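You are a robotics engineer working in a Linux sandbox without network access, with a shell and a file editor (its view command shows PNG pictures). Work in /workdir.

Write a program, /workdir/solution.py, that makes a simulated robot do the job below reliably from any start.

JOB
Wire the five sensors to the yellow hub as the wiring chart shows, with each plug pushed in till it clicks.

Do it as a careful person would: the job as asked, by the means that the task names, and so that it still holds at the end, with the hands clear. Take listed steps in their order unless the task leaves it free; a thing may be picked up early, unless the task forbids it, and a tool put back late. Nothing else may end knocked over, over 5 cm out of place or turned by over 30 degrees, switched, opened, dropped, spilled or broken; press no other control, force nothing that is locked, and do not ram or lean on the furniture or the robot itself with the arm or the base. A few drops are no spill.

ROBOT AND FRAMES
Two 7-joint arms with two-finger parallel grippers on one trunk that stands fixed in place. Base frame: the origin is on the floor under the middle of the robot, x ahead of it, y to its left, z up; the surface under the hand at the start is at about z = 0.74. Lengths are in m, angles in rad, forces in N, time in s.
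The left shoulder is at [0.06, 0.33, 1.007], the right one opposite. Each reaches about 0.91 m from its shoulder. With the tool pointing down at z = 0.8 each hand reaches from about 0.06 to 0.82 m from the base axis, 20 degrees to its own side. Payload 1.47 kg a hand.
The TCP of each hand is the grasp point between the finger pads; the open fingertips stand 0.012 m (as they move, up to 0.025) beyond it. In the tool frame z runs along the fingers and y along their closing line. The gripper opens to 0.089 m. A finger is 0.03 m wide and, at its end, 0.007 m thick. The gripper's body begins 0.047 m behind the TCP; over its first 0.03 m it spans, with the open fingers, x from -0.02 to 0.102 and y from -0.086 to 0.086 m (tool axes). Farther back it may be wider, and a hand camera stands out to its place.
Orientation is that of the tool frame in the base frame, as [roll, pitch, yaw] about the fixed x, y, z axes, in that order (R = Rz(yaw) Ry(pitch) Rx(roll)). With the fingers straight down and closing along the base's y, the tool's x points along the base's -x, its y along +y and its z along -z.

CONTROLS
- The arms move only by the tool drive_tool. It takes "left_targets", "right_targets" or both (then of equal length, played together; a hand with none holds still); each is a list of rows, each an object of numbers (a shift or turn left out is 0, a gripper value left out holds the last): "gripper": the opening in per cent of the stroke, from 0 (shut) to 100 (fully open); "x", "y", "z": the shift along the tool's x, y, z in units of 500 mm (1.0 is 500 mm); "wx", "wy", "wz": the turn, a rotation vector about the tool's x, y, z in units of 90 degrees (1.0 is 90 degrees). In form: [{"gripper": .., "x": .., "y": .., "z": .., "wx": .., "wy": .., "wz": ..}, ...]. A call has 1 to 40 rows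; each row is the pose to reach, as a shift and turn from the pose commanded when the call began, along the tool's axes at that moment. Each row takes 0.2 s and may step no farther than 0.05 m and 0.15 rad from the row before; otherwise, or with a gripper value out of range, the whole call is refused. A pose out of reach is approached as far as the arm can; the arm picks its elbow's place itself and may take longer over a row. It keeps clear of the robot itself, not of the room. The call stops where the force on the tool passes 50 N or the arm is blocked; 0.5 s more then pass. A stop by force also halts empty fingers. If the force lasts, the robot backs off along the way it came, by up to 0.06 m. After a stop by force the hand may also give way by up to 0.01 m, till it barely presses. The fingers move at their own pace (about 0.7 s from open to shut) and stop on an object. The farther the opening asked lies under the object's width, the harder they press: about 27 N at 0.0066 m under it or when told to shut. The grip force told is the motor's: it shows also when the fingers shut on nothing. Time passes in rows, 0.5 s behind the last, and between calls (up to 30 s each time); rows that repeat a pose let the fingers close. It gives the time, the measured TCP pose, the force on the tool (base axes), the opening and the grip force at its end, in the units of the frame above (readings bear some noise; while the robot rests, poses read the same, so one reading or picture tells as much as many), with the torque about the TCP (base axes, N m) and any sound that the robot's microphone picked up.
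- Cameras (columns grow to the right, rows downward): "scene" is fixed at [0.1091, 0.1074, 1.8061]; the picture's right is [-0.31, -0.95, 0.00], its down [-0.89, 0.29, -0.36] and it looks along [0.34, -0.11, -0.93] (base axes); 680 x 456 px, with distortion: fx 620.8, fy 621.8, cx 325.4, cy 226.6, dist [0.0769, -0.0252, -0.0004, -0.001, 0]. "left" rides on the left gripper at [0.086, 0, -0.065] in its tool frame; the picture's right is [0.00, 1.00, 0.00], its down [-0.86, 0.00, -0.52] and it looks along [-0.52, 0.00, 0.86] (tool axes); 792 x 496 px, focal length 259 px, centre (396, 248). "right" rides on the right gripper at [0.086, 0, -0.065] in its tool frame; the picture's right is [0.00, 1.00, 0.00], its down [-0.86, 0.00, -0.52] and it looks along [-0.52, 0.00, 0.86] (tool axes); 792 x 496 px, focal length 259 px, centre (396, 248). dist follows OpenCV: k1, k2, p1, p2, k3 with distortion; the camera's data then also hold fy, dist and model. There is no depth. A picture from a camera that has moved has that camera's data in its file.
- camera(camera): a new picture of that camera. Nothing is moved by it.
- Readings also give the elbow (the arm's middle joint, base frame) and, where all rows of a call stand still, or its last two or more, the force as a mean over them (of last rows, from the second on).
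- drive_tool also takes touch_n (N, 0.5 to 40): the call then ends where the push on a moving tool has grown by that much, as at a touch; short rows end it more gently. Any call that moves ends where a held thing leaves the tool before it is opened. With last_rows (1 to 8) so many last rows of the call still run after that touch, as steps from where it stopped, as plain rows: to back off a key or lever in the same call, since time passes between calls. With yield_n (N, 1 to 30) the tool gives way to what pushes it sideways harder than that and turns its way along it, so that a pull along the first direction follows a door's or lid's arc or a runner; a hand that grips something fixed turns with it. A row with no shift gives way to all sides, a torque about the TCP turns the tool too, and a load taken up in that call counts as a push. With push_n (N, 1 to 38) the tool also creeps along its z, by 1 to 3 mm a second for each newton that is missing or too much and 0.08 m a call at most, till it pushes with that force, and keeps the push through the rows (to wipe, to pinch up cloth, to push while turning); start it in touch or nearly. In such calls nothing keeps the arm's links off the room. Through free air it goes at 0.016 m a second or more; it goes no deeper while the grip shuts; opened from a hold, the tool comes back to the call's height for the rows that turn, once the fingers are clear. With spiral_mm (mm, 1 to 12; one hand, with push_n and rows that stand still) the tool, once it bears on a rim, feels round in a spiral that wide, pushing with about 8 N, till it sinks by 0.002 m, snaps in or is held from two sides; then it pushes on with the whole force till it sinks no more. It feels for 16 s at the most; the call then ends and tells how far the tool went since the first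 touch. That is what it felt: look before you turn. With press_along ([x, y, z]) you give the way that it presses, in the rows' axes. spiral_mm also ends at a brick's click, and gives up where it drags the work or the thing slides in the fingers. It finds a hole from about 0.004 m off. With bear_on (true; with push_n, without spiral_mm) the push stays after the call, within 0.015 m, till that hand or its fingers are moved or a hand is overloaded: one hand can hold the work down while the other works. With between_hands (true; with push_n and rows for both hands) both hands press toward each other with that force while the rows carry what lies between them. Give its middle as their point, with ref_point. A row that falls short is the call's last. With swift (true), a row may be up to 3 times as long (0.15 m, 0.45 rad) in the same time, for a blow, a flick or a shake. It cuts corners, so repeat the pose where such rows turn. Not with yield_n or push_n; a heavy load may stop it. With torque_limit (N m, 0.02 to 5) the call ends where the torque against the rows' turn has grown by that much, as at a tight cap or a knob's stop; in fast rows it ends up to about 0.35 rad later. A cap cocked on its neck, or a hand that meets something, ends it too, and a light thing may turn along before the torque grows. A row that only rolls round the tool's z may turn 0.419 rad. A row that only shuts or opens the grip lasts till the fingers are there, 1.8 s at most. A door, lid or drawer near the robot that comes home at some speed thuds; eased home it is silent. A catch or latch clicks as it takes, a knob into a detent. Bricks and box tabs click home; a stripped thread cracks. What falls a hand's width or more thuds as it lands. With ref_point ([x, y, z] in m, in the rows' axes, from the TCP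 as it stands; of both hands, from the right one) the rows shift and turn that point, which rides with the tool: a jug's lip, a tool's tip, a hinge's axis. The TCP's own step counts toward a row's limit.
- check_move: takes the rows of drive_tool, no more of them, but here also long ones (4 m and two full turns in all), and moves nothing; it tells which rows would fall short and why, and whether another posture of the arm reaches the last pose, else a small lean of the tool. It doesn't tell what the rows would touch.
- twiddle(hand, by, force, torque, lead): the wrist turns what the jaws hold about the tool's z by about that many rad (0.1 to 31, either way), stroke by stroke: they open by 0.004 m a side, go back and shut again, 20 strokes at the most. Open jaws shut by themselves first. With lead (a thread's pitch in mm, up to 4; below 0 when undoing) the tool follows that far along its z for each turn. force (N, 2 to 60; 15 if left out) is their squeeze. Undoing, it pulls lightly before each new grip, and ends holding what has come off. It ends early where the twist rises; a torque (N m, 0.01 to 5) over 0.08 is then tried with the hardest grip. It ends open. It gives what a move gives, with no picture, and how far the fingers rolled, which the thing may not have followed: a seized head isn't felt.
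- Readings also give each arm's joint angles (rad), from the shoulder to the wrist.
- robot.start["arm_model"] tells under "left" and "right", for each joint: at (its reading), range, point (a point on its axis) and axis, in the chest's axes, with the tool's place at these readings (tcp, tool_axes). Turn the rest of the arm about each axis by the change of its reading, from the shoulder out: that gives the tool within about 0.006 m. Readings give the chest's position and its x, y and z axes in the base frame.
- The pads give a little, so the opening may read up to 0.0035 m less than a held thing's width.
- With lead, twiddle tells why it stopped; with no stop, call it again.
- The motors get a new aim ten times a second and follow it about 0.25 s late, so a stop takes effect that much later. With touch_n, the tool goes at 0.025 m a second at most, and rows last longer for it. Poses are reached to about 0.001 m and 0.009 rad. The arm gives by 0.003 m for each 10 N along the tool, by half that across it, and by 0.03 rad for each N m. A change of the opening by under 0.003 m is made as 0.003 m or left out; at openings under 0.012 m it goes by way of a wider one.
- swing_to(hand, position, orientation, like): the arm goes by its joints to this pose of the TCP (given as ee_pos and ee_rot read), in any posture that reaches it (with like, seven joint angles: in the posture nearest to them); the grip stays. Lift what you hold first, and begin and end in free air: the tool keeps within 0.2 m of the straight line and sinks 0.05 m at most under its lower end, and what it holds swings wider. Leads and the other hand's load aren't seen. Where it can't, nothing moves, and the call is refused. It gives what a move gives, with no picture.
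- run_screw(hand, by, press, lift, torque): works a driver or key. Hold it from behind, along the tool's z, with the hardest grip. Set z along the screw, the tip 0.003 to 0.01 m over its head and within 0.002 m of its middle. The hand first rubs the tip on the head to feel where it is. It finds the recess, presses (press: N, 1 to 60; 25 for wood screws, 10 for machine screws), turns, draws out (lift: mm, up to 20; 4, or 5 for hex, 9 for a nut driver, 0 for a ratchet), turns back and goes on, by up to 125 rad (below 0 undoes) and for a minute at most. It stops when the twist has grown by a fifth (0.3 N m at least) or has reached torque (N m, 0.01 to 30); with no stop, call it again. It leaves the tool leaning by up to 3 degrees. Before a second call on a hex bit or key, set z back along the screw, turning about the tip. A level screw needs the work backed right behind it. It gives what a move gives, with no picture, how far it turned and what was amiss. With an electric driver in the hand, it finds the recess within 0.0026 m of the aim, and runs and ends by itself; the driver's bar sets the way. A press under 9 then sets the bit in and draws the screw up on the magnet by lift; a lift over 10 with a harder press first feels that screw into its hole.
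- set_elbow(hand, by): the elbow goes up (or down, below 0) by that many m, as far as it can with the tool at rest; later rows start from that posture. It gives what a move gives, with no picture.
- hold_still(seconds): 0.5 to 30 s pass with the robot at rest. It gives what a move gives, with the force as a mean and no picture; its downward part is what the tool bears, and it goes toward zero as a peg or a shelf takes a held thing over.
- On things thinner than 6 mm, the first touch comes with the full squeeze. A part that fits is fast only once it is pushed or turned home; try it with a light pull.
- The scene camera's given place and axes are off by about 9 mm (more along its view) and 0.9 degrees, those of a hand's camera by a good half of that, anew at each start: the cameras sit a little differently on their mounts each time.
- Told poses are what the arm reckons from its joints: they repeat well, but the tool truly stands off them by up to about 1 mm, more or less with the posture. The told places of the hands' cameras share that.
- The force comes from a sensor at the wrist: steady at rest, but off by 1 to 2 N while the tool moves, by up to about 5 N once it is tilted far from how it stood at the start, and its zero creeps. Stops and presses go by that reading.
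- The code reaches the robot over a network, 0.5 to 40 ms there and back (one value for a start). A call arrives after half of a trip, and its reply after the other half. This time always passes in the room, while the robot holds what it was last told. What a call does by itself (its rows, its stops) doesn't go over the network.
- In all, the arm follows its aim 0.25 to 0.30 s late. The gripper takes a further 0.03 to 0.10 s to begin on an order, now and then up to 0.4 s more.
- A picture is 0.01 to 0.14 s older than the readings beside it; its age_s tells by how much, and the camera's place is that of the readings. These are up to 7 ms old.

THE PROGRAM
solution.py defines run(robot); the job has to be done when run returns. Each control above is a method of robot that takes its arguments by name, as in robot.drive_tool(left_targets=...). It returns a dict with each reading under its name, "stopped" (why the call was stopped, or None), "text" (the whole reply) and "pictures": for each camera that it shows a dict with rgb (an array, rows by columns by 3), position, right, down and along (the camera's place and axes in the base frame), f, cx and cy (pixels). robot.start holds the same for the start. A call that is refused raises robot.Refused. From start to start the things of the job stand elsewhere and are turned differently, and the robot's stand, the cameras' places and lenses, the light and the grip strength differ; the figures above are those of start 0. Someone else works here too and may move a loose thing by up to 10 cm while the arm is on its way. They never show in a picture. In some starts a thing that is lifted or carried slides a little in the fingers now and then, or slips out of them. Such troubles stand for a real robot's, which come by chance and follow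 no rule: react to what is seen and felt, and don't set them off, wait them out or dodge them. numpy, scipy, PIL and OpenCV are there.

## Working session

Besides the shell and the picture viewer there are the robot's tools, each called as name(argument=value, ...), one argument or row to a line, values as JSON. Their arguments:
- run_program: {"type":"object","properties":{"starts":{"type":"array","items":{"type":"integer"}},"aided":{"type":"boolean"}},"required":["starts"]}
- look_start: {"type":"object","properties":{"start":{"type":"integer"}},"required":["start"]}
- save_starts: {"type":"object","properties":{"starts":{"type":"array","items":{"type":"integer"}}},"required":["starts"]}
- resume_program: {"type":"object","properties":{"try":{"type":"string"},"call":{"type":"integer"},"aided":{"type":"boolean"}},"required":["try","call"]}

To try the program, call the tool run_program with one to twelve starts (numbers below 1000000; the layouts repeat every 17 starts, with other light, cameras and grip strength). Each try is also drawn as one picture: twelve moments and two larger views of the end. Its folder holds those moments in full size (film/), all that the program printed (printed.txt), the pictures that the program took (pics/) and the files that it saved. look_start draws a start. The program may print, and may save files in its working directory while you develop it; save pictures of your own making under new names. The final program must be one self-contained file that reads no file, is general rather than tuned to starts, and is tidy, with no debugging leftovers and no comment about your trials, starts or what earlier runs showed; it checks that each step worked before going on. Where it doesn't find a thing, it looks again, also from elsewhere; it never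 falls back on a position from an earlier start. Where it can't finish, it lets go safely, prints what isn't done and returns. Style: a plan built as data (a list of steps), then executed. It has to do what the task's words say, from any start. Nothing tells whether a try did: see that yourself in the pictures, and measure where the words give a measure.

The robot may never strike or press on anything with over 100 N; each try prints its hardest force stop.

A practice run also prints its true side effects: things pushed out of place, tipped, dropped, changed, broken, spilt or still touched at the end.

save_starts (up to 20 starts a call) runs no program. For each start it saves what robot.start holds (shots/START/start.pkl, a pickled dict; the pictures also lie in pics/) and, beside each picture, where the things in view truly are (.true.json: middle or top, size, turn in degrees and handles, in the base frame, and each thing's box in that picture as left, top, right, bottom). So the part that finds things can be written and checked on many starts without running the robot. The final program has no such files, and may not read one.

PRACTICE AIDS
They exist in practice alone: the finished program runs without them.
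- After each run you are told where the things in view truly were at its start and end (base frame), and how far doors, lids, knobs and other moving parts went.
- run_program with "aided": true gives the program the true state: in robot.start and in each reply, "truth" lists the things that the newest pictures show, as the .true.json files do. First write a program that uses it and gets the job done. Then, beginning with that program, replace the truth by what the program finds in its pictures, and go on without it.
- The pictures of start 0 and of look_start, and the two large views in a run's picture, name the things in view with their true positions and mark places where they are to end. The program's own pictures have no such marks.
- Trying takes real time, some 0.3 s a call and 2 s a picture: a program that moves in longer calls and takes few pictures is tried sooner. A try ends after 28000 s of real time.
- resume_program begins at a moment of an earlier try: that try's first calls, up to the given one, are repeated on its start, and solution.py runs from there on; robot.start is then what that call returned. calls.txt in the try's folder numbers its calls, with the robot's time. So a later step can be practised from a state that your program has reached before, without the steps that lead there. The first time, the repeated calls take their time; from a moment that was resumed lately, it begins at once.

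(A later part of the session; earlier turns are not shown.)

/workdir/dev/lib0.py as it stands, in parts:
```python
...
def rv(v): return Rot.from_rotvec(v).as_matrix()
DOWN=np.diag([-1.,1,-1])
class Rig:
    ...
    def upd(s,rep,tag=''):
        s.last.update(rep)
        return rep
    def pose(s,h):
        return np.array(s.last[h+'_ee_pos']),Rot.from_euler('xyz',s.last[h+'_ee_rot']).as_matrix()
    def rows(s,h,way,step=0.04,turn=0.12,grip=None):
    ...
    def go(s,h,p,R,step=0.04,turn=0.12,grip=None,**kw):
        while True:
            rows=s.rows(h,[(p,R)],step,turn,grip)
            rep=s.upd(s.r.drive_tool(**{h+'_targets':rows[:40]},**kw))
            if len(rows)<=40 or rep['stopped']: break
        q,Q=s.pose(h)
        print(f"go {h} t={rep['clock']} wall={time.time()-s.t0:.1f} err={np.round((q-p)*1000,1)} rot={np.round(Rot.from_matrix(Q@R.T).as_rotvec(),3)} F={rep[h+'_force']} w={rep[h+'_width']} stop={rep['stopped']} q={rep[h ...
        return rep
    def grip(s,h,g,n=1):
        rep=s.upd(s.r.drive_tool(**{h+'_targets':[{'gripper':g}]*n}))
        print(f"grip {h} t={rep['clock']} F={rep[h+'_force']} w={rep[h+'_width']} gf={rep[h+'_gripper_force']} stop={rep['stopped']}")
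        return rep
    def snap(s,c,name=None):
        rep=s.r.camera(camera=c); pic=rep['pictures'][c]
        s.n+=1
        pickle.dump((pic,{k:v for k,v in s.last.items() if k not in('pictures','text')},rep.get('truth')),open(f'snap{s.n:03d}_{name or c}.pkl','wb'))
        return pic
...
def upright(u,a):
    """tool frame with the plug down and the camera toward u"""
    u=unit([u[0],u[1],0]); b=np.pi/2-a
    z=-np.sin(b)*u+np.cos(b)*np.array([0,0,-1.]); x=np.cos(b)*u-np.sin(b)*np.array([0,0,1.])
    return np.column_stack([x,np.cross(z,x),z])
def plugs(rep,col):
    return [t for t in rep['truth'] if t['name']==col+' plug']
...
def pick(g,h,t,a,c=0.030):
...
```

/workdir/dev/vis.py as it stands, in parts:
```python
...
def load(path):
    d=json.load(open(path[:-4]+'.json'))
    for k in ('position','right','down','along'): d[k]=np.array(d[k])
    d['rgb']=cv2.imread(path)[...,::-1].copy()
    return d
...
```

View /workdir/tmp/a.png

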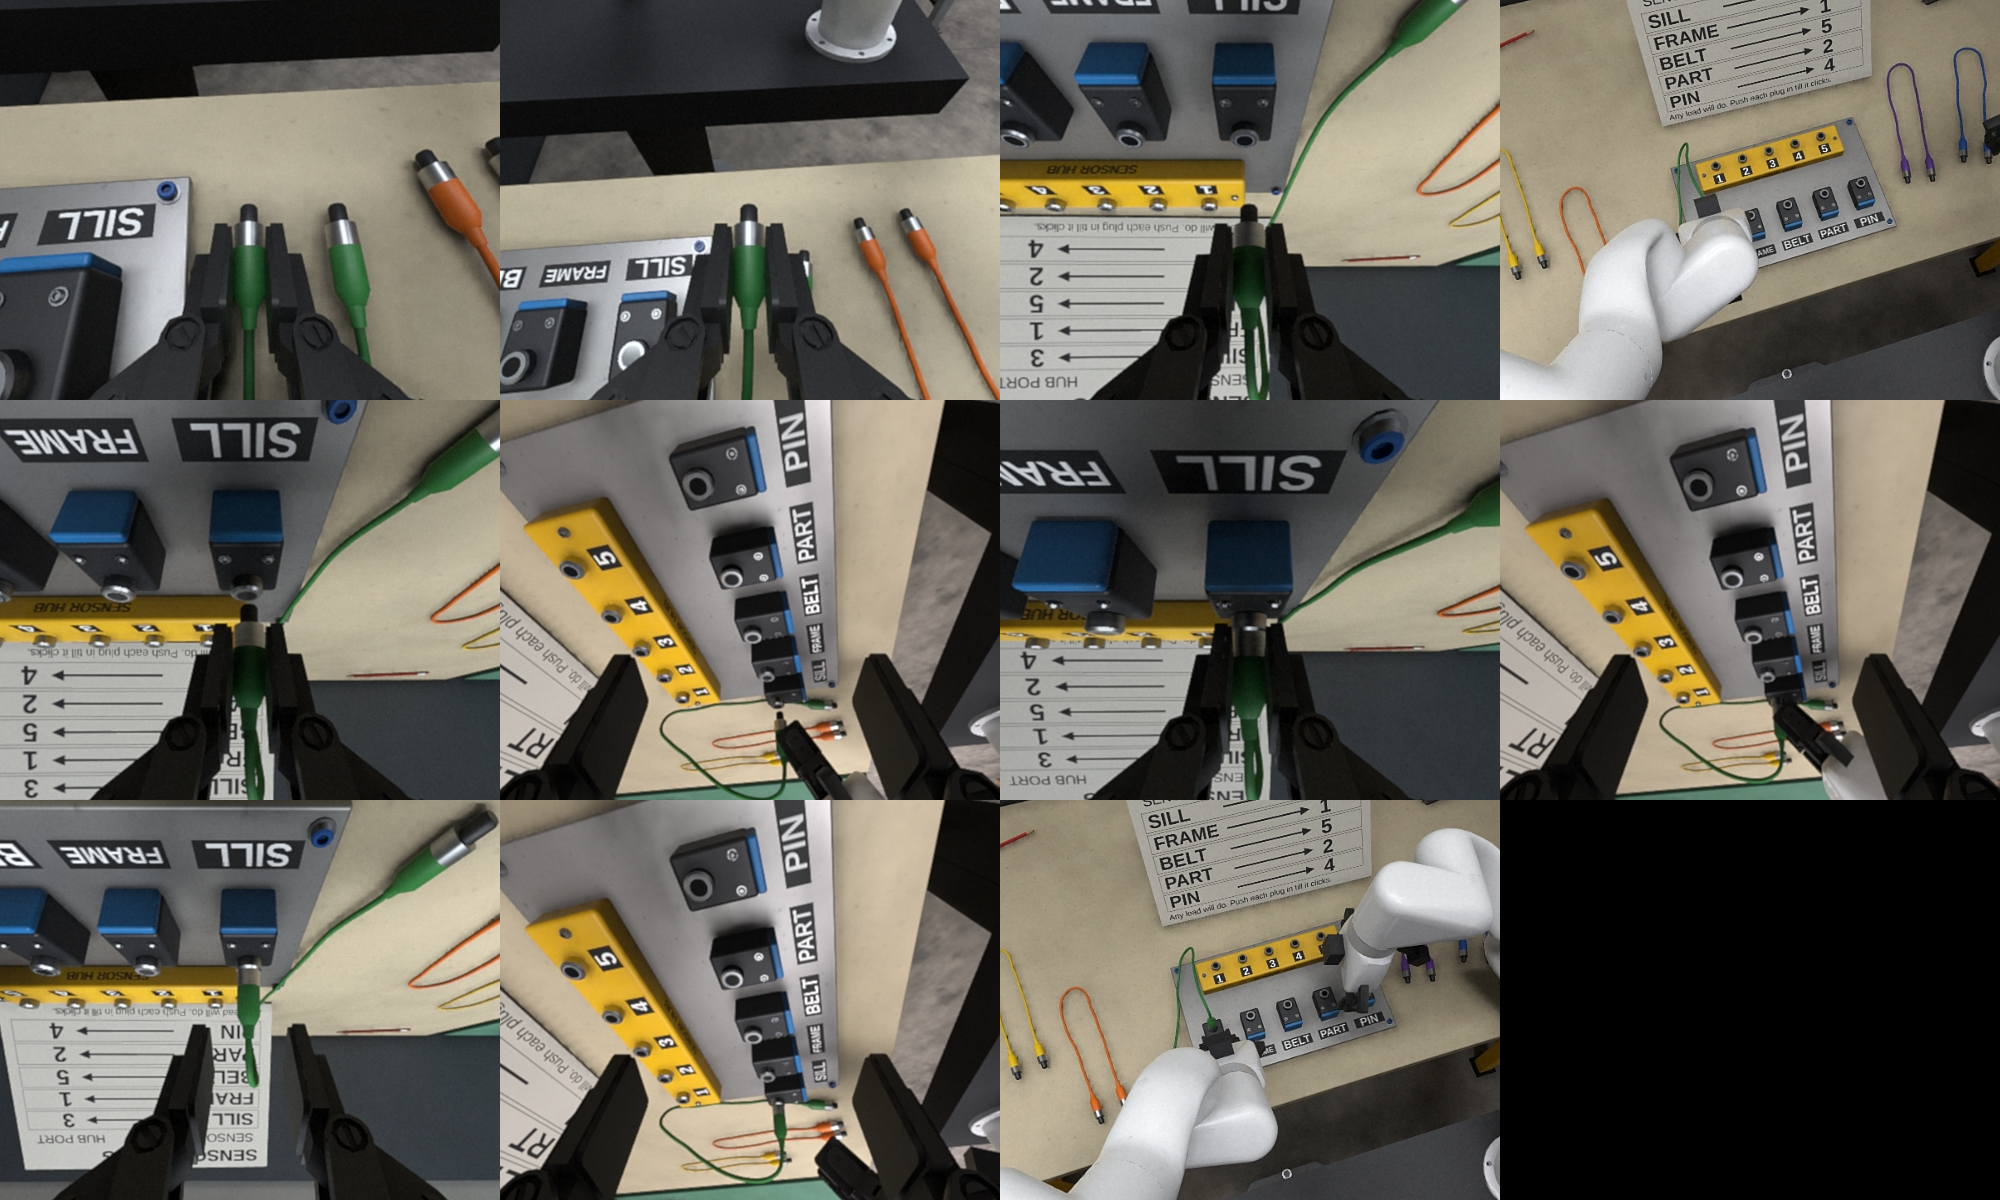

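```bash
cd /workdir; cat runs/005_start0/calls.txt | tr '\n' ';'; cat dev/lib0.py > solution.py; cat >> solution.py <<'EOF'
def run(robot):
    g=Rig(robot)
    h='left'; a=np.radians(60)
    t=min(plugs(robot.start,'green'),key=lambda t:t['centre'][1])
    tip,ax,rep=pick(g,h,t,a)
    p,R=g.pose(h)
    rep=g.go(h,p+[0,0,0.10],R)
    S=np.array([0.434,0.086,0.7885]); U=upright([-1,0,0],a)
    g.go(h,S+[0,0,0.03]-U@tip,U); g.snap(h)
    def rep1(tag,rep):
        q,Q=g.pose(h)
        print('R',tag,np.round((q+Q@tip-S)*1000,1),'rot',np.round(Rot.from_matrix(Q@U.T).as_rotvec(),3),'F',rep['left_force'],rep['left_wrist_torque'],rep.get('heard'),str(rep['stopped'])[:60],[(t['centre'],t['tilt']) for t in plugs(rep,'green') if t['tilt']<50],rep['left_width'])
    def mv(off,z,step=0.04,**kw):
        return g.upd(robot.drive_tool(left_targets=g.rows(h,[(S+[off[0],off[1],z]-U@tip,U)],step),**kw))
    for off in ((0,0),(0.002,0),(-0.002,0),(0,0.002),(0,-0.002),(0.003,0),(-0.003,0),(0,0.003),(0,-0.003),(0.0045,0),(-0.0045,0)):
        mv(off,0.006); rep1(f'{off} above',mv(off,0.004))
        rep=mv(off,-0.014,0.002,touch_n=5); rep1('   touch',rep)
        if off==(0,0): continue
        rep1('   up',mv(off,0.004))
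    off=(0,0); mv(off,0.006); mv(off,0.004)
    for z in np.arange(-0.004,-0.0185,-0.002): rep1(f'push {z:.3f}',mv(off,z))
    for z in np.arange(-0.012,0.006,0.002): rep1(f'pull {z:.3f}',mv(off,z))
    g.snap(h)
EOF
```

```text
1 1.6 s drive_tool;2 4.0 s drive_tool;3 5.1 s drive_tool;4 6.3 s drive_tool;5 7.5 s drive_tool;6 7.5 s camera;7 8.6 s drive_tool;8 8.7 s camera;9 12.0 s drive_tool;10 12.1 s camera;11 12.1 s camera;12 12.9 s drive_tool;13 12.9 s camera;14 16.3 s drive_tool;15 16.3 s camera;16 21.5 s drive_tool;17 21.5 s camera;18 21.5 s camera;19 22.5 s drive_tool;20 23.4 s drive_tool;21 23.5 s camera;22 23.5 s camera;23 23.6 s camera;
```

run_program(
  starts=[0],
  aided=true,
)

```text
start 0: the program ran to its end; ended at 69 s after 70 calls; force stops 0; side effects: sw green lead b is still touched; picture: runs/006_start0/film.png
truly, at the start (base frame, m): yellow lead middle [0.615, 0.423, 0.743]; yellow plug middle [0.479, 0.429, 0.747], turned -83.0 degrees; yellow plug middle [0.485, 0.383, 0.747], turned -83.0 degrees; orange lead middle [0.499, 0.304, 0.743]; orange plug middle [0.362, 0.31, 0.747], turned -83.0 degrees; orange plug middle [0.368, 0.265, 0.747], turned -83.0 degrees; green lead middle [0.53, 0.172, 0.743]; green plug middle [0.397, 0.203, 0.747], turned -94.0 degrees; green plug middle [0.394, 0.158, 0.747], turned -94.0 degrees; purple lead middle [0.57, -0.336, 0.743]; purple plug middle [0.444, -0.285, 0.747], turned -103.0 degrees; purple plug middle [0.434, -0.329, 0.747], turned -103.0 degrees; blue lead middle [0.569, -0.47, 0.743]; blue plug middle [0.451, -0.401, 0.747], turned -111.0 degrees; blue plug middle [0.435, -0.444, 0.747], turned -111.0 degrees; wiring chart middle [0.757, -0.09, 0.873],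 turned -92.0 degrees
truly, at the end (base frame, m): yellow lead middle [0.615, 0.423, 0.743]; yellow plug middle [0.479, 0.429, 0.747], turned -83.0 degrees; yellow plug middle [0.485, 0.383, 0.747], turned -83.0 degrees; orange lead middle [0.499, 0.304, 0.743]; orange plug middle [0.368, 0.265, 0.747], turned -83.0 degrees; green lead middle [0.508, 0.118, 0.805]; green plug middle [0.385, 0.197, 0.748], turned -115.0 degrees; green plug middle [0.436, 0.085, 0.822], turned -79.0 degrees; purple lead middle [0.57, -0.336, 0.743]; purple plug middle [0.444, -0.285, 0.747], turned -103.0 degrees; purple plug middle [0.434, -0.329, 0.747], turned -103.0 degrees; blue lead middle [0.569, -0.47, 0.743]; blue plug middle [0.451, -0.401, 0.747], turned -111.0 degrees; blue plug middle [0.435, -0.444, 0.747], turned -111.0 degrees; wiring chart middle [0.757, -0.09, 0.873], turned -92.0 degrees
11, 0.02] None None [([0.429, 0.086, 0.816], 2)] 0.0147
R push -0.004 [-0.2  0.4 -3.3] rot [ 0.003 -0.     0.001] F [-1.7, 1.0, 0.6] [0.03, -0.15, 0.0] None None [([0.434, 0.086, 0.809], 1)] 0.0147
R push -0.006 [ 0.1  0.2 -4.9] rot [ 0.005 -0.    -0.001] F [-3.9, 1.9, 4.9] [0.11, -0.08, 0.04] None None [([0.434, 0.086, 0.807], 1)] 0.0147
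R push -0.008 [ 0.5  0.4 -7.2] rot [-0.005 -0.001  0.002] F [-3.9, 2.5, 6.1] [0.12, -0.11, 0.04] None None [([0.435, 0.086, 0.805], 2)] 0.0147
R push -0.010 [ 1.2  0.4 -8. ] rot [ 0.001 -0.003  0.   ] F [-3.2, 3.6, 8.8] [0.18, -0.19, 0.1] None None [([0.435, 0.086, 0.805], 3)] 0.0147
R push -0.012 [ 1.8  0.4 -8.5] rot [ 0.001 -0.014  0.004] F [-3.1, 6.3, 15.8] [0.28, -0.33, 0.13] None None [([0.435, 0.086, 0.804], 4)] 0.0147
R push -0.014 [  2.6  -0.1 -10.1] rot [-0.003 -0.01   0.007] F [-1.2, 7.5, 20.1] [0.35, -0.53, 0.13] None None [([0.436, 0.086, 0.804], 5)] 0.0152
R push -0.016 [  1.8  -0.3 -13. ] rot [ 0.001 -0.006  0.001] F [-0.2, 8.4, 21.4] [0.53, -0.42, 0.29] None None [([0.435, 0.086, 0.803], 4)] 0.0147
R push -0.018 [ -0.3   0.4 -18.5] rot [-0.005  0.002 -0.001] F [-0.6, 8.2, 25.7] [0.2, -0.63, 0.22] snap None [([0.434, 0.086, 0.799], 0)] 0.0147
R pull -0.012 [ -0.5   0.6 -18.4] rot [ 0.005  0.009 -0.001] F [3.6, 5.6, 11.1] [0.12, -0.53, 0.13] None None [([0.434, 0.086, 0.8], 1)] 0.0147
R pull -0.010 [ -1.5   0.4 -18.2] rot [ 0.001  0.016 -0.003] F [8.7, 1.2, -5.2] [0.13, -0.23, 0.07] None None [([0.433, 0.086, 0.8], 2)] 0.0147
R pull -0.008 [-4.  -0.7 -7.9] rot [ 0.005  0.006 -0.006] F [1.4, 2.7, 0.2] [0.12, -0.26, 0.05] pop None [([0.431, 0.085, 0.81], 5)] 0.0147
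R pull -0.006 [-1.  -2.2 -5.5] rot [-0.012  0.002  0.002] F [-0.8, -0.2, -0.5] [0.01, -0.11, -0.01] None None [([0.434, 0.084, 0.812], 5)] 0.0147
R pull -0.004 [-0.1 -0.2 -4.3] rot [-0.003 -0.001 -0.006] F [-1.1, -0.4, -0.5] [0.03, -0.14, 0.0] None None [([0.434, 0.086, 0.814], 6)] 0.0147
R pull -0.002 [-0.6  0.1 -2.4] rot [0.007 0.006 0.001] F [-0.7, -0.6, -0.2] [0.05, -0.06, 0.02] None None [([0.434, 0.086, 0.815], 5)] 0.0147
R pull 0.000 [ 0.4  0.9 -0.1] rot [-0.003 -0.    -0.   ] F [-1.1, -0.5, -0.5] [0.05, -0.14, 0.03] None None [([0.435, 0.086, 0.818], 5)] 0.0147
R pull 0.002 [-0.2 -0.7  2.4] rot [-0.005 -0.     0.001] F [-0.8, -0.4, -0.5] [0.05, -0.11, 0.01] None None [([0.434, 0.085, 0.82], 5)] 0.0147
R pull 0.004 [ 1.  -0.   4.6] rot [ 0.005 -0.003  0.001] F [-0.9, -0.2, -0.6] [0.01, -0.15, 0.0] None None [([0.436, 0.085, 0.822], 6)] 0.0147
```

```bash
cd /workdir; grep -E "^R" runs/006_start0/printed.txt | grep -v above | grep -v "  up" | cut -c1-210 | sed 's/stopped in row.*the tool/STOP/'
```

```text
R    touch [ 0.   0.5 -5.3] rot [ 0.001  0.002 -0.001] F [0.2, -0.6, -3.5] [-0.04, -0.13, -0.03] None STOP changed  [([0.434, 0.086, 0.807], 1)] 0.0147
R    touch [ 2.1  0.1 -1.4] rot [-0.007  0.004  0.001] F [-0.8, 0.2, -0.2] [-0.03, -0.08, -0.02] None STOP changed  [([0.436, 0.086, 0.811], 1)] 0.0147
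R    touch [-0.9  0.5 -3.5] rot [-0.001 -0.008  0.001] F [-0.2, -0.5, 0.3] [0.07, -0.17, 0.03] None STOP changed  [([0.433, 0.086, 0.809], 1)] 0.0147
R    touch [-0.1  1.  -5.6] rot [0.001 0.002 0.001] F [0.0, -1.3, -3.2] [-0.07, -0.14, -0.03] None STOP changed  [([0.434, 0.086, 0.807], 1)] 0.0147
R    touch [ 0.1 -1.9 -1.6] rot [0.001 0.002 0.002] F [-1.1, -1.0, 0.0] [0.05, -0.16, 0.03] None STOP changed  [([0.434, 0.084, 0.811], 1)] 0.0147
R    touch [ 3.6  0.1 -2.1] rot [-0.001 -0.005  0.001] F [-1.3, -0.2, -0.3] [0.0, -0.16, 0.0] None STOP changed  [([0.438, 0.086, 0.811], 1)] 0.0147
R    touch [-2.9 -0.8 -1.7] rot [-0.     0.002  0.001] F [-1.2, -0.2, 0.1] [0.05, -0.12, 0.04] None STOP changed  [([0.431, 0.085, 0.81], 2)] 0.0147
R    touch [ 0.2  2.5 -1.9] rot [ 0.001 -0.003 -0.003] F [-0.8, -0.9, -0.3] [0.0, -0.1, 0.0] None STOP changed  [([0.434, 0.088, 0.81], 2)] 0.0147
R    touch [ 0.6 -3.9 -1.8] rot [-0.001  0.002  0.001] F [-1.4, -0.3, 0.5] [0.02, -0.13, 0.01] None STOP changed  [([0.435, 0.082, 0.811], 2)] 0.0147
R    touch [ 5.1  0.2 -1.7] rot [ 0.001 -0.002  0.004] F [-1.2, -0.6, 0.0] [0.06, -0.16, 0.01] None STOP changed  [([0.439, 0.086, 0.811], 2)] 0.0147
R    touch [-4.1 -0.1 -1.9] rot [ 0.001 -0.001  0.   ] F [-0.9, -0.5, -0.1] [0.04, -0.15, 0.02] None STOP changed  [([0.43, 0.085, 0.811], 2)] 0.0147
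R push -0.004 [-0.2  0.4 -3.3] rot [ 0.003 -0.     0.001] F [-1.7, 1.0, 0.6] [0.03, -0.15, 0.0] None None [([0.434, 0.086, 0.809], 1)] 0.0147
R push -0.006 [ 0.1  0.2 -4.9] rot [ 0.005 -0.    -0.001] F [-3.9, 1.9, 4.9] [0.11, -0.08, 0.04] None None [([0.434, 0.086, 0.807], 1)] 0.0147
R push -0.008 [ 0.5  0.4 -7.2] rot [-0.005 -0.001  0.002] F [-3.9, 2.5, 6.1] [0.12, -0.11, 0.04] None None [([0.435, 0.086, 0.805], 2)] 0.0147
R push -0.010 [ 1.2  0.4 -8. ] rot [ 0.001 -0.003  0.   ] F [-3.2, 3.6, 8.8] [0.18, -0.19, 0.1] None None [([0.435, 0.086, 0.805], 3)] 0.0147
R push -0.012 [ 1.8  0.4 -8.5] rot [ 0.001 -0.014  0.004] F [-3.1, 6.3, 15.8] [0.28, -0.33, 0.13] None None [([0.435, 0.086, 0.804], 4)] 0.0147
R push -0.014 [  2.6  -0.1 -10.1] rot [-0.003 -0.01   0.007] F [-1.2, 7.5, 20.1] [0.35, -0.53, 0.13] None None [([0.436, 0.086, 0.804], 5)] 0.0152
R push -0.016 [  1.8  -0.3 -13. ] rot [ 0.001 -0.006  0.001] F [-0.2, 8.4, 21.4] [0.53, -0.42, 0.29] None None [([0.435, 0.086, 0.803], 4)] 0.0147
R push -0.018 [ -0.3   0.4 -18.5] rot [-0.005  0.002 -0.001] F [-0.6, 8.2, 25.7] [0.2, -0.63, 0.22] snap None [([0.434, 0.086, 0.799], 0)] 0.0147
R pull -0.012 [ -0.5   0.6 -18.4] rot [ 0.005  0.009 -0.001] F [3.6, 5.6, 11.1] [0.12, -0.53, 0.13] None None [([0.434, 0.086, 0.8], 1)] 0.0147
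R pull -0.010 [ -1.5   0.4 -18.2] rot [ 0.001  0.016 -0.003] F [8.7, 1.2, -5.2] [0.13, -0.23, 0.07] None None [([0.433, 0.086, 0.8], 2)] 0.0147
R pull -0.008 [-4.  -0.7 -7.9] rot [ 0.005  0.006 -0.006] F [1.4, 2.7, 0.2] [0.12, -0.26, 0.05] pop None [([0.431, 0.085, 0.81], 5)] 0.0147
R pull -0.006 [-1.  -2.2 -5.5] rot [-0.012  0.002  0.002] F [-0.8, -0.2, -0.5] [0.01, -0.11, -0.01] None None [([0.434, 0.084, 0.812], 5)] 0.0147
R pull -0.004 [-0.1 -0.2 -4.3] rot [-0.003 -0.001 -0.006] F [-1.1, -0.4, -0.5] [0.03, -0.14, 0.0] None None [([0.434, 0.086, 0.814], 6)] 0.0147
R pull -0.002 [-0.6  0.1 -2.4] rot [0.007 0.006 0.001] F [-0.7, -0.6, -0.2] [0.05, -0.06, 0.02] None None [([0.434, 0.086, 0.815], 5)] 0.0147
R pull 0.000 [ 0.4  0.9 -0.1] rot [-0.003 -0.    -0.   ] F [-1.1, -0.5, -0.5] [0.05, -0.14, 0.03] None None [([0.435, 0.086, 0.818], 5)] 0.0147
R pull 0.002 [-0.2 -0.7  2.4] rot [-0.005 -0.     0.001] F [-0.8, -0.4, -0.5] [0.05, -0.11, 0.01] None None [([0.434, 0.085, 0.82], 5)] 0.0147
R pull 0.004 [ 1.  -0.   4.6] rot [ 0.005 -0.003  0.001] F [-0.9, -0.2, -0.6] [0.01, -0.15, 0.0] None None [([0.436, 0.085, 0.822], 6)] 0.0147
```

```bash
cd /workdir; cat dev/lib0.py > solution.py; cat >> solution.py <<'EOF'
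def run(robot):
    g=Rig(robot)
    h='left'; a=np.radians(60)
    t=min(plugs(robot.start,'green'),key=lambda t:t['centre'][1])
    tip,ax,rep=pick(g,h,t,a,0.033)
    p,R=g.pose(h)
    rep=g.go(h,p+[0,0,0.10],R)
    S=np.array([0.434,0.0867,0.7885]); U=upright([-1,0,0],a)
    g.go(h,S+[0,0,0.03]-U@tip,U); g.snap(h)
    T=[0]
    def rep1(tag,rep):
        q,Q=g.pose(h)
        print('R',tag,f"{rep['clock']-T[0]:.1f}s",np.round((q+Q@tip-S)*1000,1),np.round(Rot.from_matrix(Q@U.T).as_rotvec(),2),'F',rep['left_force'],rep.get('left_mean force'),rep.get('heard'),str(rep['stopped'])[30:60],[(t['centre'],t['tilt']) for t in plugs(rep,'green') if t['tilt']<50])
        T[0]=rep['clock']
    def mv(off,z,step=0.04,**kw):
        return g.upd(robot.drive_tool(left_targets=g.rows(h,[(S+[off[0],off[1],z]-U@tip,U)],step),**kw))
    dn=[float(v) for v in U.T@[0,0,-1]]; ref=[float(v) for v in tip]
    modes={'plain':lambda off:mv(off,-0.020,0.003),
      'yield':lambda off:mv(off,-0.020,0.003,yield_n=2),
      'push':lambda off:g.upd(robot.drive_tool(left_targets=[{}]*15,push_n=20,press_along=dn)),
      'spiral':lambda off:g.upd(robot.drive_tool(left_targets=[{}]*5,push_n=20,spiral_mm=5,press_along=dn)),
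      'spiralref':lambda off:g.upd(robot.drive_tool(left_targets=[{}]*5,push_n=20,spiral_mm=5,press_along=dn,ref_point=ref))}
    for m,off in (('plain',(0,0)),('plain',(-0.001,0)),('yield',(0,0)),('push',(0,0)),('spiral',(0,0)),('spiralref',(0,0)),('spiralref',(0.003,0)),('spiral',(0.003,0)),('spiral',(0,0.003)),('spiral',(-0.003,-0.002))):
        mv(off,0.004); rep1(f'{m} {off} above',mv(off,0.002))
        try: rep=modes[m](off)
        except robot.Refused as e: print('R refused',e); continue
        rep1('     ->',rep)
        if 'snap' not in str(rep.get('heard')):
            rep1('     again',modes['spiral'](off))
        g.grip(h,30); mv((0,0),-0.012); g.grip(h,0); mv((0,0),0.006,0.003)
EOF
```

```text
(no output)
```

run_program(
  starts=[0],
  aided=true,
)

```text
start 0: the program ran to its end; ended at 222 s after 82 calls; force stops 0; side effects: none; picture: runs/007_start0/film.png
truly, at the start (base frame, m): yellow lead middle [0.615, 0.423, 0.743]; yellow plug middle [0.479, 0.429, 0.747], turned -83.0 degrees; yellow plug middle [0.485, 0.383, 0.747], turned -83.0 degrees; orange lead middle [0.499, 0.304, 0.743]; orange plug middle [0.362, 0.31, 0.747], turned -83.0 degrees; orange plug middle [0.368, 0.265, 0.747], turned -83.0 degrees; green lead middle [0.53, 0.172, 0.743]; green plug middle [0.397, 0.203, 0.747], turned -94.0 degrees; green plug middle [0.394, 0.158, 0.747], turned -94.0 degrees; purple lead middle [0.57, -0.336, 0.743]; purple plug middle [0.444, -0.285, 0.747], turned -103.0 degrees; purple plug middle [0.434, -0.329, 0.747], turned -103.0 degrees; blue lead middle [0.569, -0.47, 0.743]; blue plug middle [0.451, -0.401, 0.747], turned -111.0 degrees; blue plug middle [0.435, -0.444, 0.747], turned -111.0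 degrees; wiring chart middle [0.757, -0.09, 0.873], turned -92.0 degrees
truly, at the end (base frame, m): yellow lead middle [0.615, 0.423, 0.743]; yellow plug middle [0.479, 0.429, 0.747], turned -83.0 degrees; yellow plug middle [0.485, 0.383, 0.747], turned -83.0 degrees; orange lead middle [0.499, 0.304, 0.743]; orange plug middle [0.368, 0.265, 0.747], turned -83.0 degrees; green lead middle [0.523, 0.146, 0.756]; green plug middle [0.384, 0.191, 0.748], turned -97.0 degrees; green plug middle [0.402, 0.084, 0.786], turned -81.0 degrees; purple lead middle [0.57, -0.336, 0.743]; purple plug middle [0.444, -0.285, 0.747], turned -103.0 degrees; purple plug middle [0.434, -0.329, 0.747], turned -103.0 degrees; blue lead middle [0.569, -0.47, 0.743]; blue plug middle [0.451, -0.401, 0.747], turned -111.0 degrees; blue plug middle [0.435, -0.444, 0.747], turned -111.0 degrees; wiring chart middle [0.757, -0.09, 0.873], turned -92.0 degrees
0.0s [  1.9  -0.6 -23.9] [-0.   -0.11  0.02] F [-0.7, -1.3, -0.1] [-2.19, -0.25, 7.4] snap it sank and bears again, or is [([0.434, 0.086, 0.8], 1)]
grip left t=98.2 F=[-1.2, -0.6, -0.7] w=0.0272 gf=0.0 stop=None
grip left t=100.0 F=[-1.0, -1.0, -0.7] w=0.0147 gf=27.0 stop=None
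R spiralref (0, 0) above 6.1s [-0.5 -0.4  2. ] [0.   0.01 0.  ] F [-1.0, -0.7, -0.7] None None  [([0.434, 0.086, 0.813], 1)]
R      -> 4.0s [  0.6  -0.4 -11.7] [ 0.   -0.    0.01] F [-1.2, -0.2, -0.3] [-2.35, 0.71, 8.46] snap it sank and bears again, or is [([0.434, 0.086, 0.8], 1)]
grip left t=108.2 F=[-0.7, -0.3, -0.2] w=0.0267 gf=0.1 stop=None
grip left t=110.1 F=[-1.2, -0.5, -0.3] w=0.0147 gf=27.1 stop=None
R spiralref (0.003, 0) above 6.3s [ 2.9 -0.4  2.1] [ 0.   -0.    0.01] F [-0.7, -0.6, -0.5] None None  [([0.437, 0.086, 0.814], 1)]
R      -> 9.0s [  0.8  -0.7 -13. ] [-0.01 -0.01 -0.  ] F [-0.4, -0.8, 0.1] [-1.24, -0.34, 7.45] snap it sank and bears again, or is [([0.434, 0.086, 0.8], 0)]
grip left t=123.5 F=[-0.6, -0.7, -0.6] w=0.0267 gf=0.1 stop=None
grip left t=125.2 F=[-0.9, -0.7, -0.2] w=0.0147 gf=26.8 stop=None
R spiral (0.003, 0) above 6.1s [ 3.  -0.4  1.8] [-0.01  0.   -0.  ] F [-1.0, -0.3, -0.6] None None  [([0.438, 0.086, 0.814], 2)]
R      -> 10.1s [  2.5  -0.8 -13.4] [-0.01 -0.06 -0.02] F [-0.5, -0.1, -0.1] [-1.4, -0.27, 7.53] snap it sank and bears again, or is [([0.434, 0.086, 0.8], 0)]
grip left t=139.7 F=[-0.9, -0.3, -0.6] w=0.0267 gf=0.0 stop=None
grip left t=141.7 F=[-0.8, -0.7, -0.1] w=0.0147 gf=27.0 stop=None
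R spiral (0, 0.003) above 6.3s [-0.6  3.   1.8] [-0.  0.  0.] F [-1.0, -0.2, -0.8] None None  [([0.434, 0.089, 0.814], 1)]
R      -> 17.4s [ -5.2  -0.6 -10.5] [-0.    0.    0.04] F [-0.7, 0.2, -0.8] [-1.05, -0.46, 6.8] None  [([0.426, 0.086, 0.804], 22)]
R      again 14.6s [ -3.    4.  -21.5] [ 0.01 -0.03  0.07] F [-1.6, 0.4, 0.7] [-2.74, -0.05, 8.49] None it sank and bears again, or is []
grip left t=178.1 F=[-1.1, -0.1, -0.1] w=0.0272 gf=0.0 stop=None
grip left t=179.8 F=[-3.8, -0.8, 5.2] w=0.0 gf=21.0 stop=None
R spiral (-0.003, -0.002) above 5.2s [-3.2 -1.7  2.2] [ 0.    0.01 -0.  ] F [-0.6, -0.1, -0.3] None None  []
R      -> 17.7s [ -1.4  -2.3 -10.1] [ 0.    0.01 -0.  ] F [-9.4, 1.0, 8.9] [-7.49, 0.51, 7.59] None  []
R      again 16.8s [-1.3 -4.5 -9.9] [ 0.    0.01 -0.  ] F [-7.0, 0.6, 7.5] [-6.75, 0.61, 7.76] None  []
grip left t=218.8 F=[-0.6, -0.3, -0.2] w=0.0267 gf=0.1 stop=None
grip left t=220.5 F=[-5.4, 0.2, 10.0] w=0.0 gf=21.2 stop=None
```

```bash
cd /workdir; grep -E "^R" runs/007_start0/printed.txt | cut -c1-210
```

```text
R plain (0, 0) above 11.7s [ 0.5 -0.5  2. ] [0.   0.   0.01] F [-1.1, -0.4, -0.1] None None  [([0.435, 0.086, 0.814], 1)]
R      -> 2.1s [ 3.5 -1.1 -9. ] [-0.01 -0.02  0.  ] F [-3.9, 3.9, 19.3] None None  [([0.436, 0.086, 0.804], 6)]
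R      again 16.8s [ -1.7  -0.1 -10.6] [-0.01 -0.01 -0.07] F [-2.1, -0.6, 10.9] [-1.19, 0.09, 7.5] None  [([0.432, 0.087, 0.804], 5)]
R plain (-0.001, 0) above 6.9s [-1.5 -0.4  2.6] [ 0. -0.  0.] F [-0.7, -0.6, -0.5] None None  [([0.433, 0.086, 0.825], 4)]
R      -> 2.2s [ -1.1  -0.1 -17.2] [ 0.  0. -0.] F [-4.3, 0.4, 5.2] None None  [([0.433, 0.087, 0.805], 2)]
R      again 16.7s [ -2.   -0.8 -18.3] [-0.01 -0.01  0.02] F [-2.2, 2.8, 14.9] [-1.02, -1.04, 7.25] None  [([0.432, 0.086, 0.805], 6)]
R yield (0, 0) above 7.0s [ 0.2 -0.2  0.7] [-0.    0.01  0.  ] F [-0.6, -0.2, 0.1] None None  [([0.436, 0.087, 0.825], 5)]
R      -> 1.9s [  1.5   0.  -14.4] [ 0.   -0.01  0.  ] F [-3.1, 1.7, 8.9] None None  [([0.437, 0.087, 0.81], 5)]
R      again 4.9s [ -1.8  -0.8 -25.1] [-0.02 -0.01 -0.02] F [-0.3, -1.4, -0.1] [-2.46, 1.01, 8.86] snap it sank and bears again, or is [([0.433, 0.087, 0.8], 3)]
R push (0, 0) above 6.3s [-0.3 -0.   1.4] [0.01 0.   0.  ] F [-0.7, -0.6, -0.6] None None  [([0.433, 0.086, 0.814], 2)]
R      -> 3.5s [  2.5  -0.9 -12.7] [ 0.   -0.02  0.  ] F [-5.8, 4.9, 19.4] [-4.88, 3.1, 15.09] snap  [([0.434, 0.086, 0.8], 1)]
R spiral (0, 0) above 7.2s [-0.  -0.5  2.4] [-0.01 -0.01  0.  ] F [-1.4, -0.4, -0.8] None None  [([0.436, 0.086, 0.824], 2)]
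R      -> 10.0s [  1.9  -0.6 -23.9] [-0.   -0.11  0.02] F [-0.7, -1.3, -0.1] [-2.19, -0.25, 7.4] snap it sank and bears again, or is [([0.434, 0.086, 0.8], 1)]
R spiralref (0, 0) above 6.1s [-0.5 -0.4  2. ] [0.   0.01 0.  ] F [-1.0, -0.7, -0.7] None None  [([0.434, 0.086, 0.813], 1)]
R      -> 4.0s [  0.6  -0.4 -11.7] [ 0.   -0.    0.01] F [-1.2, -0.2, -0.3] [-2.35, 0.71, 8.46] snap it sank and bears again, or is [([0.434, 0.086, 0.8], 1)]
R spiralref (0.003, 0) above 6.3s [ 2.9 -0.4  2.1] [ 0.   -0.    0.01] F [-0.7, -0.6, -0.5] None None  [([0.437, 0.086, 0.814], 1)]
R      -> 9.0s [  0.8  -0.7 -13. ] [-0.01 -0.01 -0.  ] F [-0.4, -0.8, 0.1] [-1.24, -0.34, 7.45] snap it sank and bears again, or is [([0.434, 0.086, 0.8], 0)]
R spiral (0.003, 0) above 6.1s [ 3.  -0.4  1.8] [-0.01  0.   -0.  ] F [-1.0, -0.3, -0.6] None None  [([0.438, 0.086, 0.814], 2)]
R      -> 10.1s [  2.5  -0.8 -13.4] [-0.01 -0.06 -0.02] F [-0.5, -0.1, -0.1] [-1.4, -0.27, 7.53] snap it sank and bears again, or is [([0.434, 0.086, 0.8], 0)]
R spiral (0, 0.003) above 6.3s [-0.6  3.   1.8] [-0.  0.  0.] F [-1.0, -0.2, -0.8] None None  [([0.434, 0.089, 0.814], 1)]
R      -> 17.4s [ -5.2  -0.6 -10.5] [-0.    0.    0.04] F [-0.7, 0.2, -0.8] [-1.05, -0.46, 6.8] None  [([0.426, 0.086, 0.804], 22)]
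R      again 14.6s [ -3.    4.  -21.5] [ 0.01 -0.03  0.07] F [-1.6, 0.4, 0.7] [-2.74, -0.05, 8.49] None it sank and bears again, or is []
R spiral (-0.003, -0.002) above 5.2s [-3.2 -1.7  2.2] [ 0.    0.01 -0.  ] F [-0.6, -0.1, -0.3] None None  []
R      -> 17.7s [ -1.4  -2.3 -10.1] [ 0.    0.01 -0.  ] F [-9.4, 1.0, 8.9] [-7.49, 0.51, 7.59] None  []
R      again 16.8s [-1.3 -4.5 -9.9] [ 0.    0.01 -0.  ] F [-7.0, 0.6, 7.5] [-6.75, 0.61, 7.76] None  []
```

```bash
cd /workdir
grep -E "^go" runs/005_start0/printed.txt | cut -c1-40 | head -3; grep -c . runs/007_start0/calls.txt; ls -la --time-style=full-iso runs/007_start0 runs/006_start0 | cut -c30-; cd dev; cat > t_hub.py <<'EOF'
from vis import *
def projd(c,P):
    q=np.asarray(P,float)-c['position']; z=q@c['along']; z=np.where(z>0.01,z,np.nan)
    x,y=(q@c['right'])/z,(q@c['down'])/z
    if 'dist' in c:
        k1,k2,p1,p2,k3=c['dist']; r=x*x+y*y; r=np.where(r<1.2,r,np.nan); g=1+r*(k1+r*(k2+r*k3))
        x,y=x*g+2*p1*x*y+p2*(r+2*x*x),y*g+p1*(r+2*y*y)+2*p2*x*y
    return np.stack([c['cx']+c['f']*x,c['cy']+c.get('fy',c['f'])*y],-1)
def find_hub(pics):
    s=0.004; X,Y=np.meshgrid(np.arange(0.2,1.0,s),np.arange(-0.6,0.6,s),indexing='ij')
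    P=np.stack([X,Y,np.full_like(X,0.772)],-1); acc=np.zeros(X.shape,np.float32)
    for c in pics:
        uv=np.nan_to_num(projd(c,P),nan=-9).astype(np.float32)
        hsv=cv2.cvtColor(cv2.remap(c['rgb'],uv[...,0],uv[...,1],cv2.INTER_LINEAR),cv2.COLOR_RGB2HSV)
        acc+=(hsv[...,0]>=16)&(hsv[...,0]<=34)&(hsv[...,1]>165)&(hsv[...,2]>45)
    acc=np.minimum(acc,1)
    best=(-9,)
    u,v=np.meshgrid(np.arange(-50,51)*s,np.arange(-50,51)*s,indexing='ij')
    for a in np.radians(np.arange(-60,61,2)):
        p,q=np.abs(u*np.cos(a)+v*np.sin(a)),np.abs(-u*np.sin(a)+v*np.cos(a))
        i=(p<0.028)&(q<0.135); o=(p<0.06)&(q<0.17)&~((p<0.036)&(q<0.143))
        r=cv2.filter2D(acc,-1,(i/i.sum()-o/o.sum()).astype(np.float32)); k=np.unravel_index(r.argmax(),r.shape)
        if r[k]>best[0]: best=(r[k],X[k],Y[k],a)
    return best
if __name__=='__main__':
  for i in range(17):
    d=pickle.load(open(f'../shots/{i}/start.pkl','rb'))
    b=find_hub(d['pictures'].values()); print(i,np.round(b[:3],3),round(np.degrees(b[3])),[t['centre'][:2]+[t['yaw']] for t in json.load(open(f'../shots/{i}/pics/000_scene.true.json'))['things'] if 'chart' in t['name']])
EOF
python3 t_hub.py
```

```text
go right t=1.6 wall=1.9 err=[-0.6  0.2 -
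go left t=4.0 wall=5.0 err=[-0.3 -0.4 -0
go left t=5.1 wall=6.7 err=[ 0.  -0.2  0
82


096 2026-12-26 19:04:49.607842351 +0000 .
096 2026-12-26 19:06:06.719845603 +0000 ..
448 1970-01-01 00:00:00.000000000 +0000 calls.txt
096 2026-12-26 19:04:49.599842350 +0000 film
366 1970-01-01 00:00:00.000000000 +0000 film.png
096 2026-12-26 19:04:23.639702939 +0000 pics
569 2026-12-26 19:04:22.445324455 +0000 printed.txt
868 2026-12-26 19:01:24.522275045 +0000 snap001_left.pkl
374 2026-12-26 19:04:23.651474128 +0000 snap002_left.pkl
776 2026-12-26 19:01:01.318830208 +0000 solution.py



096 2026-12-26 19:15:39.067869744 +0000 .
096 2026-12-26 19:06:06.719845603 +0000 ..
742 1970-01-01 00:00:00.000000000 +0000 calls.txt
096 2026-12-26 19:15:39.055869743 +0000 film
084 1970-01-01 00:00:00.000000000 +0000 film.png
096 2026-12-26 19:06:29.326001997 +0000 pics
491 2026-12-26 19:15:18.423765537 +0000 printed.txt
868 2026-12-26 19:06:29.338493466 +0000 snap001_left.pkl
381 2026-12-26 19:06:06.726830743 +0000 solution.py
0 [ 0.99   0.532 -0.048] 0 [[0.757, -0.09, -92.0]]
1 [0.991 0.584 0.   ] 0 []
2 [ 0.879  0.568 -0.152] 2 [[0.835, -0.219, -74.0]]
3 [ 0.886  0.672 -0.004] 2 []
4 [0.922 0.58  0.012] 2 []
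5 [ 0.977  0.576 -0.048] -2 []
6 [0.846 0.676 0.004] 2 []
7 [0.955 0.58  0.008] 2 []
8 [ 0.879  0.676 -0.004] 2 []
9 [ 0.859  0.636 -0.108] 2 []
10 [ 0.951  0.624 -0.148] -2 [[0.878, -0.073, -73.0]]
11 [ 0.912  0.532 -0.048] 2 []
12 [ 0.66   0.68  -0.092] -2 []
13 [ 0.858  0.58  -0.088] 2 []
14 [ 0.611  0.756 -0.12 ] 2 []
15 [ 0.662  0.66  -0.104] 0 []
16 [ 0.837  0.568 -0.1  ] 2 [[0.781, -0.064, -98.0]]
```

```bash
cd /workdir/dev; cat > kin.py <<'EOF'
import numpy as np
from scipy.spatial.transform import Rotation as Rot
class Chain:
    def __init__(self, start, hand):
        m = start['arm_model'][hand]
        A = np.array(start['chest axes'], float).T
        o = np.array(start['chest position'], float)
        self.at = np.array(m['at']); self.lo, self.hi = np.array(m['range']).T
        self.point = np.array(m['point']) @ A.T + o
        ax = np.array(m['axis']) @ A.T
        self.axis = ax / np.linalg.norm(ax, axis=1)[:, None]
        self.tcp = A @ m['tcp'] + o
        self.axes = Rot.from_matrix(A @ np.array(m['tool_axes']).T).as_matrix()
        self.K = np.array([np.cross(np.eye(3), a) for a in self.axis]); self.KK = self.K @ self.K
    def forward(self, q):
        d = np.atleast_2d(q) - self.at; n = len(d)
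        R = np.tile(np.eye(3), (n, 1, 1)); t = np.zeros((n, 3))
        P = np.empty((n, 7, 3)); W = np.empty((n, 7, 3))
        s, c = np.sin(d), 1 - np.cos(d)
        for i in range(7):
            P[:, i] = R @ self.point[i] + t; W[:, i] = R @ self.axis[i]
            R = R @ (np.eye(3) + s[:, i, None, None] * self.K[i] + c[:, i, None, None] * self.KK[i])
            t = P[:, i] - R @ self.point[i]
        return R @ self.tcp + t, R @ self.axes, P, W
    def solve(self, p, R, q, rest=None, rounds=40, margin=0.08):
        q = np.array(np.broadcast_to(q, (len(p), 7)), float)
        for k in range(rounds):
            a, A, P, W = self.forward(q)
            e = np.hstack([p - a, 0.2 * Rot.from_matrix(R @ A.transpose(0, 2, 1)).as_rotvec()])
            J = np.concatenate([np.cross(W, a[:, None] - P), 0.2 * W], 2).transpose(0, 2, 1)
            pull = np.zeros_like(q)
            if rest is not None and k < rounds - 8: pull = 0.2 * (rest - q)
            r = e - (J @ pull[..., None])[..., 0]
            dq = pull + (J.transpose(0, 2, 1) @ np.linalg.solve(J @ J.transpose(0, 2, 1) + 2e-4 * np.eye(6), r[..., None]))[..., 0]
            dq *= np.minimum(1, 0.4 / (np.abs(dq).max(1, keepdims=True) + 1e-9))
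            q = np.clip(q + dq, self.lo + margin, self.hi - margin)
        return q, np.linalg.norm(e, axis=1)
EOF
python3 - <<'EOF'
import pickle,numpy as np
from kin import *
d=pickle.load(open('../shots/0/start.pkl','rb'))
L=Chain(d,'left');Rr=Chain(d,'right')
p,R,P,W=L.forward([0.29, 0.049, 0.382, 2.59, -1.733, 0.428, -0.852]);print(p,Rot.from_matrix(R).as_euler('xyz'),P[0,3],'want [0.4135, 0.0864, 0.8135] [-3.138, 0.691, -3.14]')
p,R,P,W=Rr.forward([2.34, -2.019, -1.038, 2.339, -1.56, 2.103, -3.061]);print(p,Rot.from_matrix(R).as_euler('xyz'),'want [0.4182, -0.1353, 0.8878] [3.128, 0.15, -1.805]')
np.set_printoptions(precision=3,suppress=True)
for C in (L,Rr):
  p,R,P,W=C.forward([0,0,0,np.pi/2,0,np.pi/2,0]);print(p,R,P,W)
EOF
cd ..; (cat dev/lib0.py dev/kin.py; sed -n '2,/^if __name__/p' dev/t_hub.py | head -n -1) > solution.py; cat >> solution.py <<'EOF'
def look(yaw,tilt): return rv([0,0,np.radians(yaw)])@rv([0,np.radians(tilt),0])@DOWN
def run(robot):
    g=Rig(robot)
    _,x,y,a=find_hub(robot.start['pictures'].values())
    H=np.array([x,y,0])
    def swing(h,p,R):
        C=Chain(robot.start,h); s=1 if h=='left' else -1
        rest=np.array([0.5,0.3,-0.3,1.7,0,1.3,-2.0])
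        q,e=C.solve(np.array([p]),R[None],rest,rest)
        t=g.last['clock']
        try: rep=g.upd(robot.swing_to(hand=h,position=[float(v) for v in p],orientation=[float(v) for v in Rot.from_matrix(R).as_euler('xyz')],like=[float(v) for v in q[0]]))
        except robot.Refused as e: print('REFUSED',e); return
        a,A=g.pose(h)
        print('swing',h,round(rep['clock']-t,1),np.round(q[0],2),np.round(e,4),rep[h+'_joint angles'],np.round((a-p)*1e3,1),rep['stopped'])
    swing('left',np.array([x-0.15,y+0.38,1.04]),look(0,10)); g.snap('left')
    swing('right',np.array([x-0.15,y-0.38,1.04]),look(0,10)); g.snap('right')
    g.snap('scene')
    for h,s in (('left',1),('right',-1)):
        g.go(h,H+[-0.08,s*0.04,1.0],look(s*10,-20),turn=0.14,step=0.048); g.snap(h)
        g.go(h,H+[-0.02,s*0.04,0.93],look(s*0,5),turn=0.14,step=0.048); g.snap(h)
        g.go(h,H+[-0.06,s*0.09,0.95],look(s*80,5),turn=0.14,step=0.048); g.snap(h)
        g.go(h,H+[-0.09,s*0.05,0.87],look(s*30,-15),turn=0.14,step=0.048,grip=18); g.snap(h)
        swing(h,np.array([x-0.15,y+s*0.38,1.04]),look(0,10))
    rep=g.grip('left',0); print('GRIPF',rep['left_gripper_force'])
EOF
```

```text
[[0.41361164 0.08664739 0.81332784]] [[-3.13837614  0.69085707 -3.13824227]] [0.11476375 0.29333351 1.29736996] want [0.4135, 0.0864, 0.8135] [-3.138, 0.691, -3.14]
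[[ 0.41846587 -0.13516011  0.88786343]] [[ 3.12743186  0.14913226 -1.80531618]] want [0.4182, -0.1353, 0.8878] [3.128, 0.15, -1.805]
[[0.531 0.33  1.131]] [[[ 1.  0. -0.]
  [ 0. -1.  0.]
  [-0. -0. -1.]]] [[[0.06  0.33  1.007]
  [0.06  0.33  1.007]
  [0.06  0.33  1.3  ]
  [0.112 0.33  1.3  ]
  [0.455 0.33  1.378]
  [0.455 0.33  1.378]
  [0.531 0.33  1.281]]] [[[ 0.  0. -1.]
  [-0.  1.  0.]
  [-0. -0. -1.]
  [-0.  1. -0.]
  [-1. -0.  0.]
  [-0.  1.  0.]
  [ 0. -0.  1.]]]
[[ 0.531 -0.33   1.131]] [[[ 1.  0. -0.]
  [ 0. -1. -0.]
  [-0.  0. -1.]]] [[[ 0.06  -0.33   1.007]
  [ 0.06  -0.33   1.007]
  [ 0.06  -0.33   1.3  ]
  [ 0.113 -0.33   1.3  ]
  [ 0.455 -0.33   1.378]
  [ 0.455 -0.33   1.378]
  [ 0.531 -0.33   1.281]]] [[[ 0.  0.  1.]
  [-0.  1.  0.]
  [-0.  0.  1.]
  [-0.  1. -0.]
  [ 1.  0.  0.]
  [-0.  1. -0.]
  [-0. -0. -1.]]]
```

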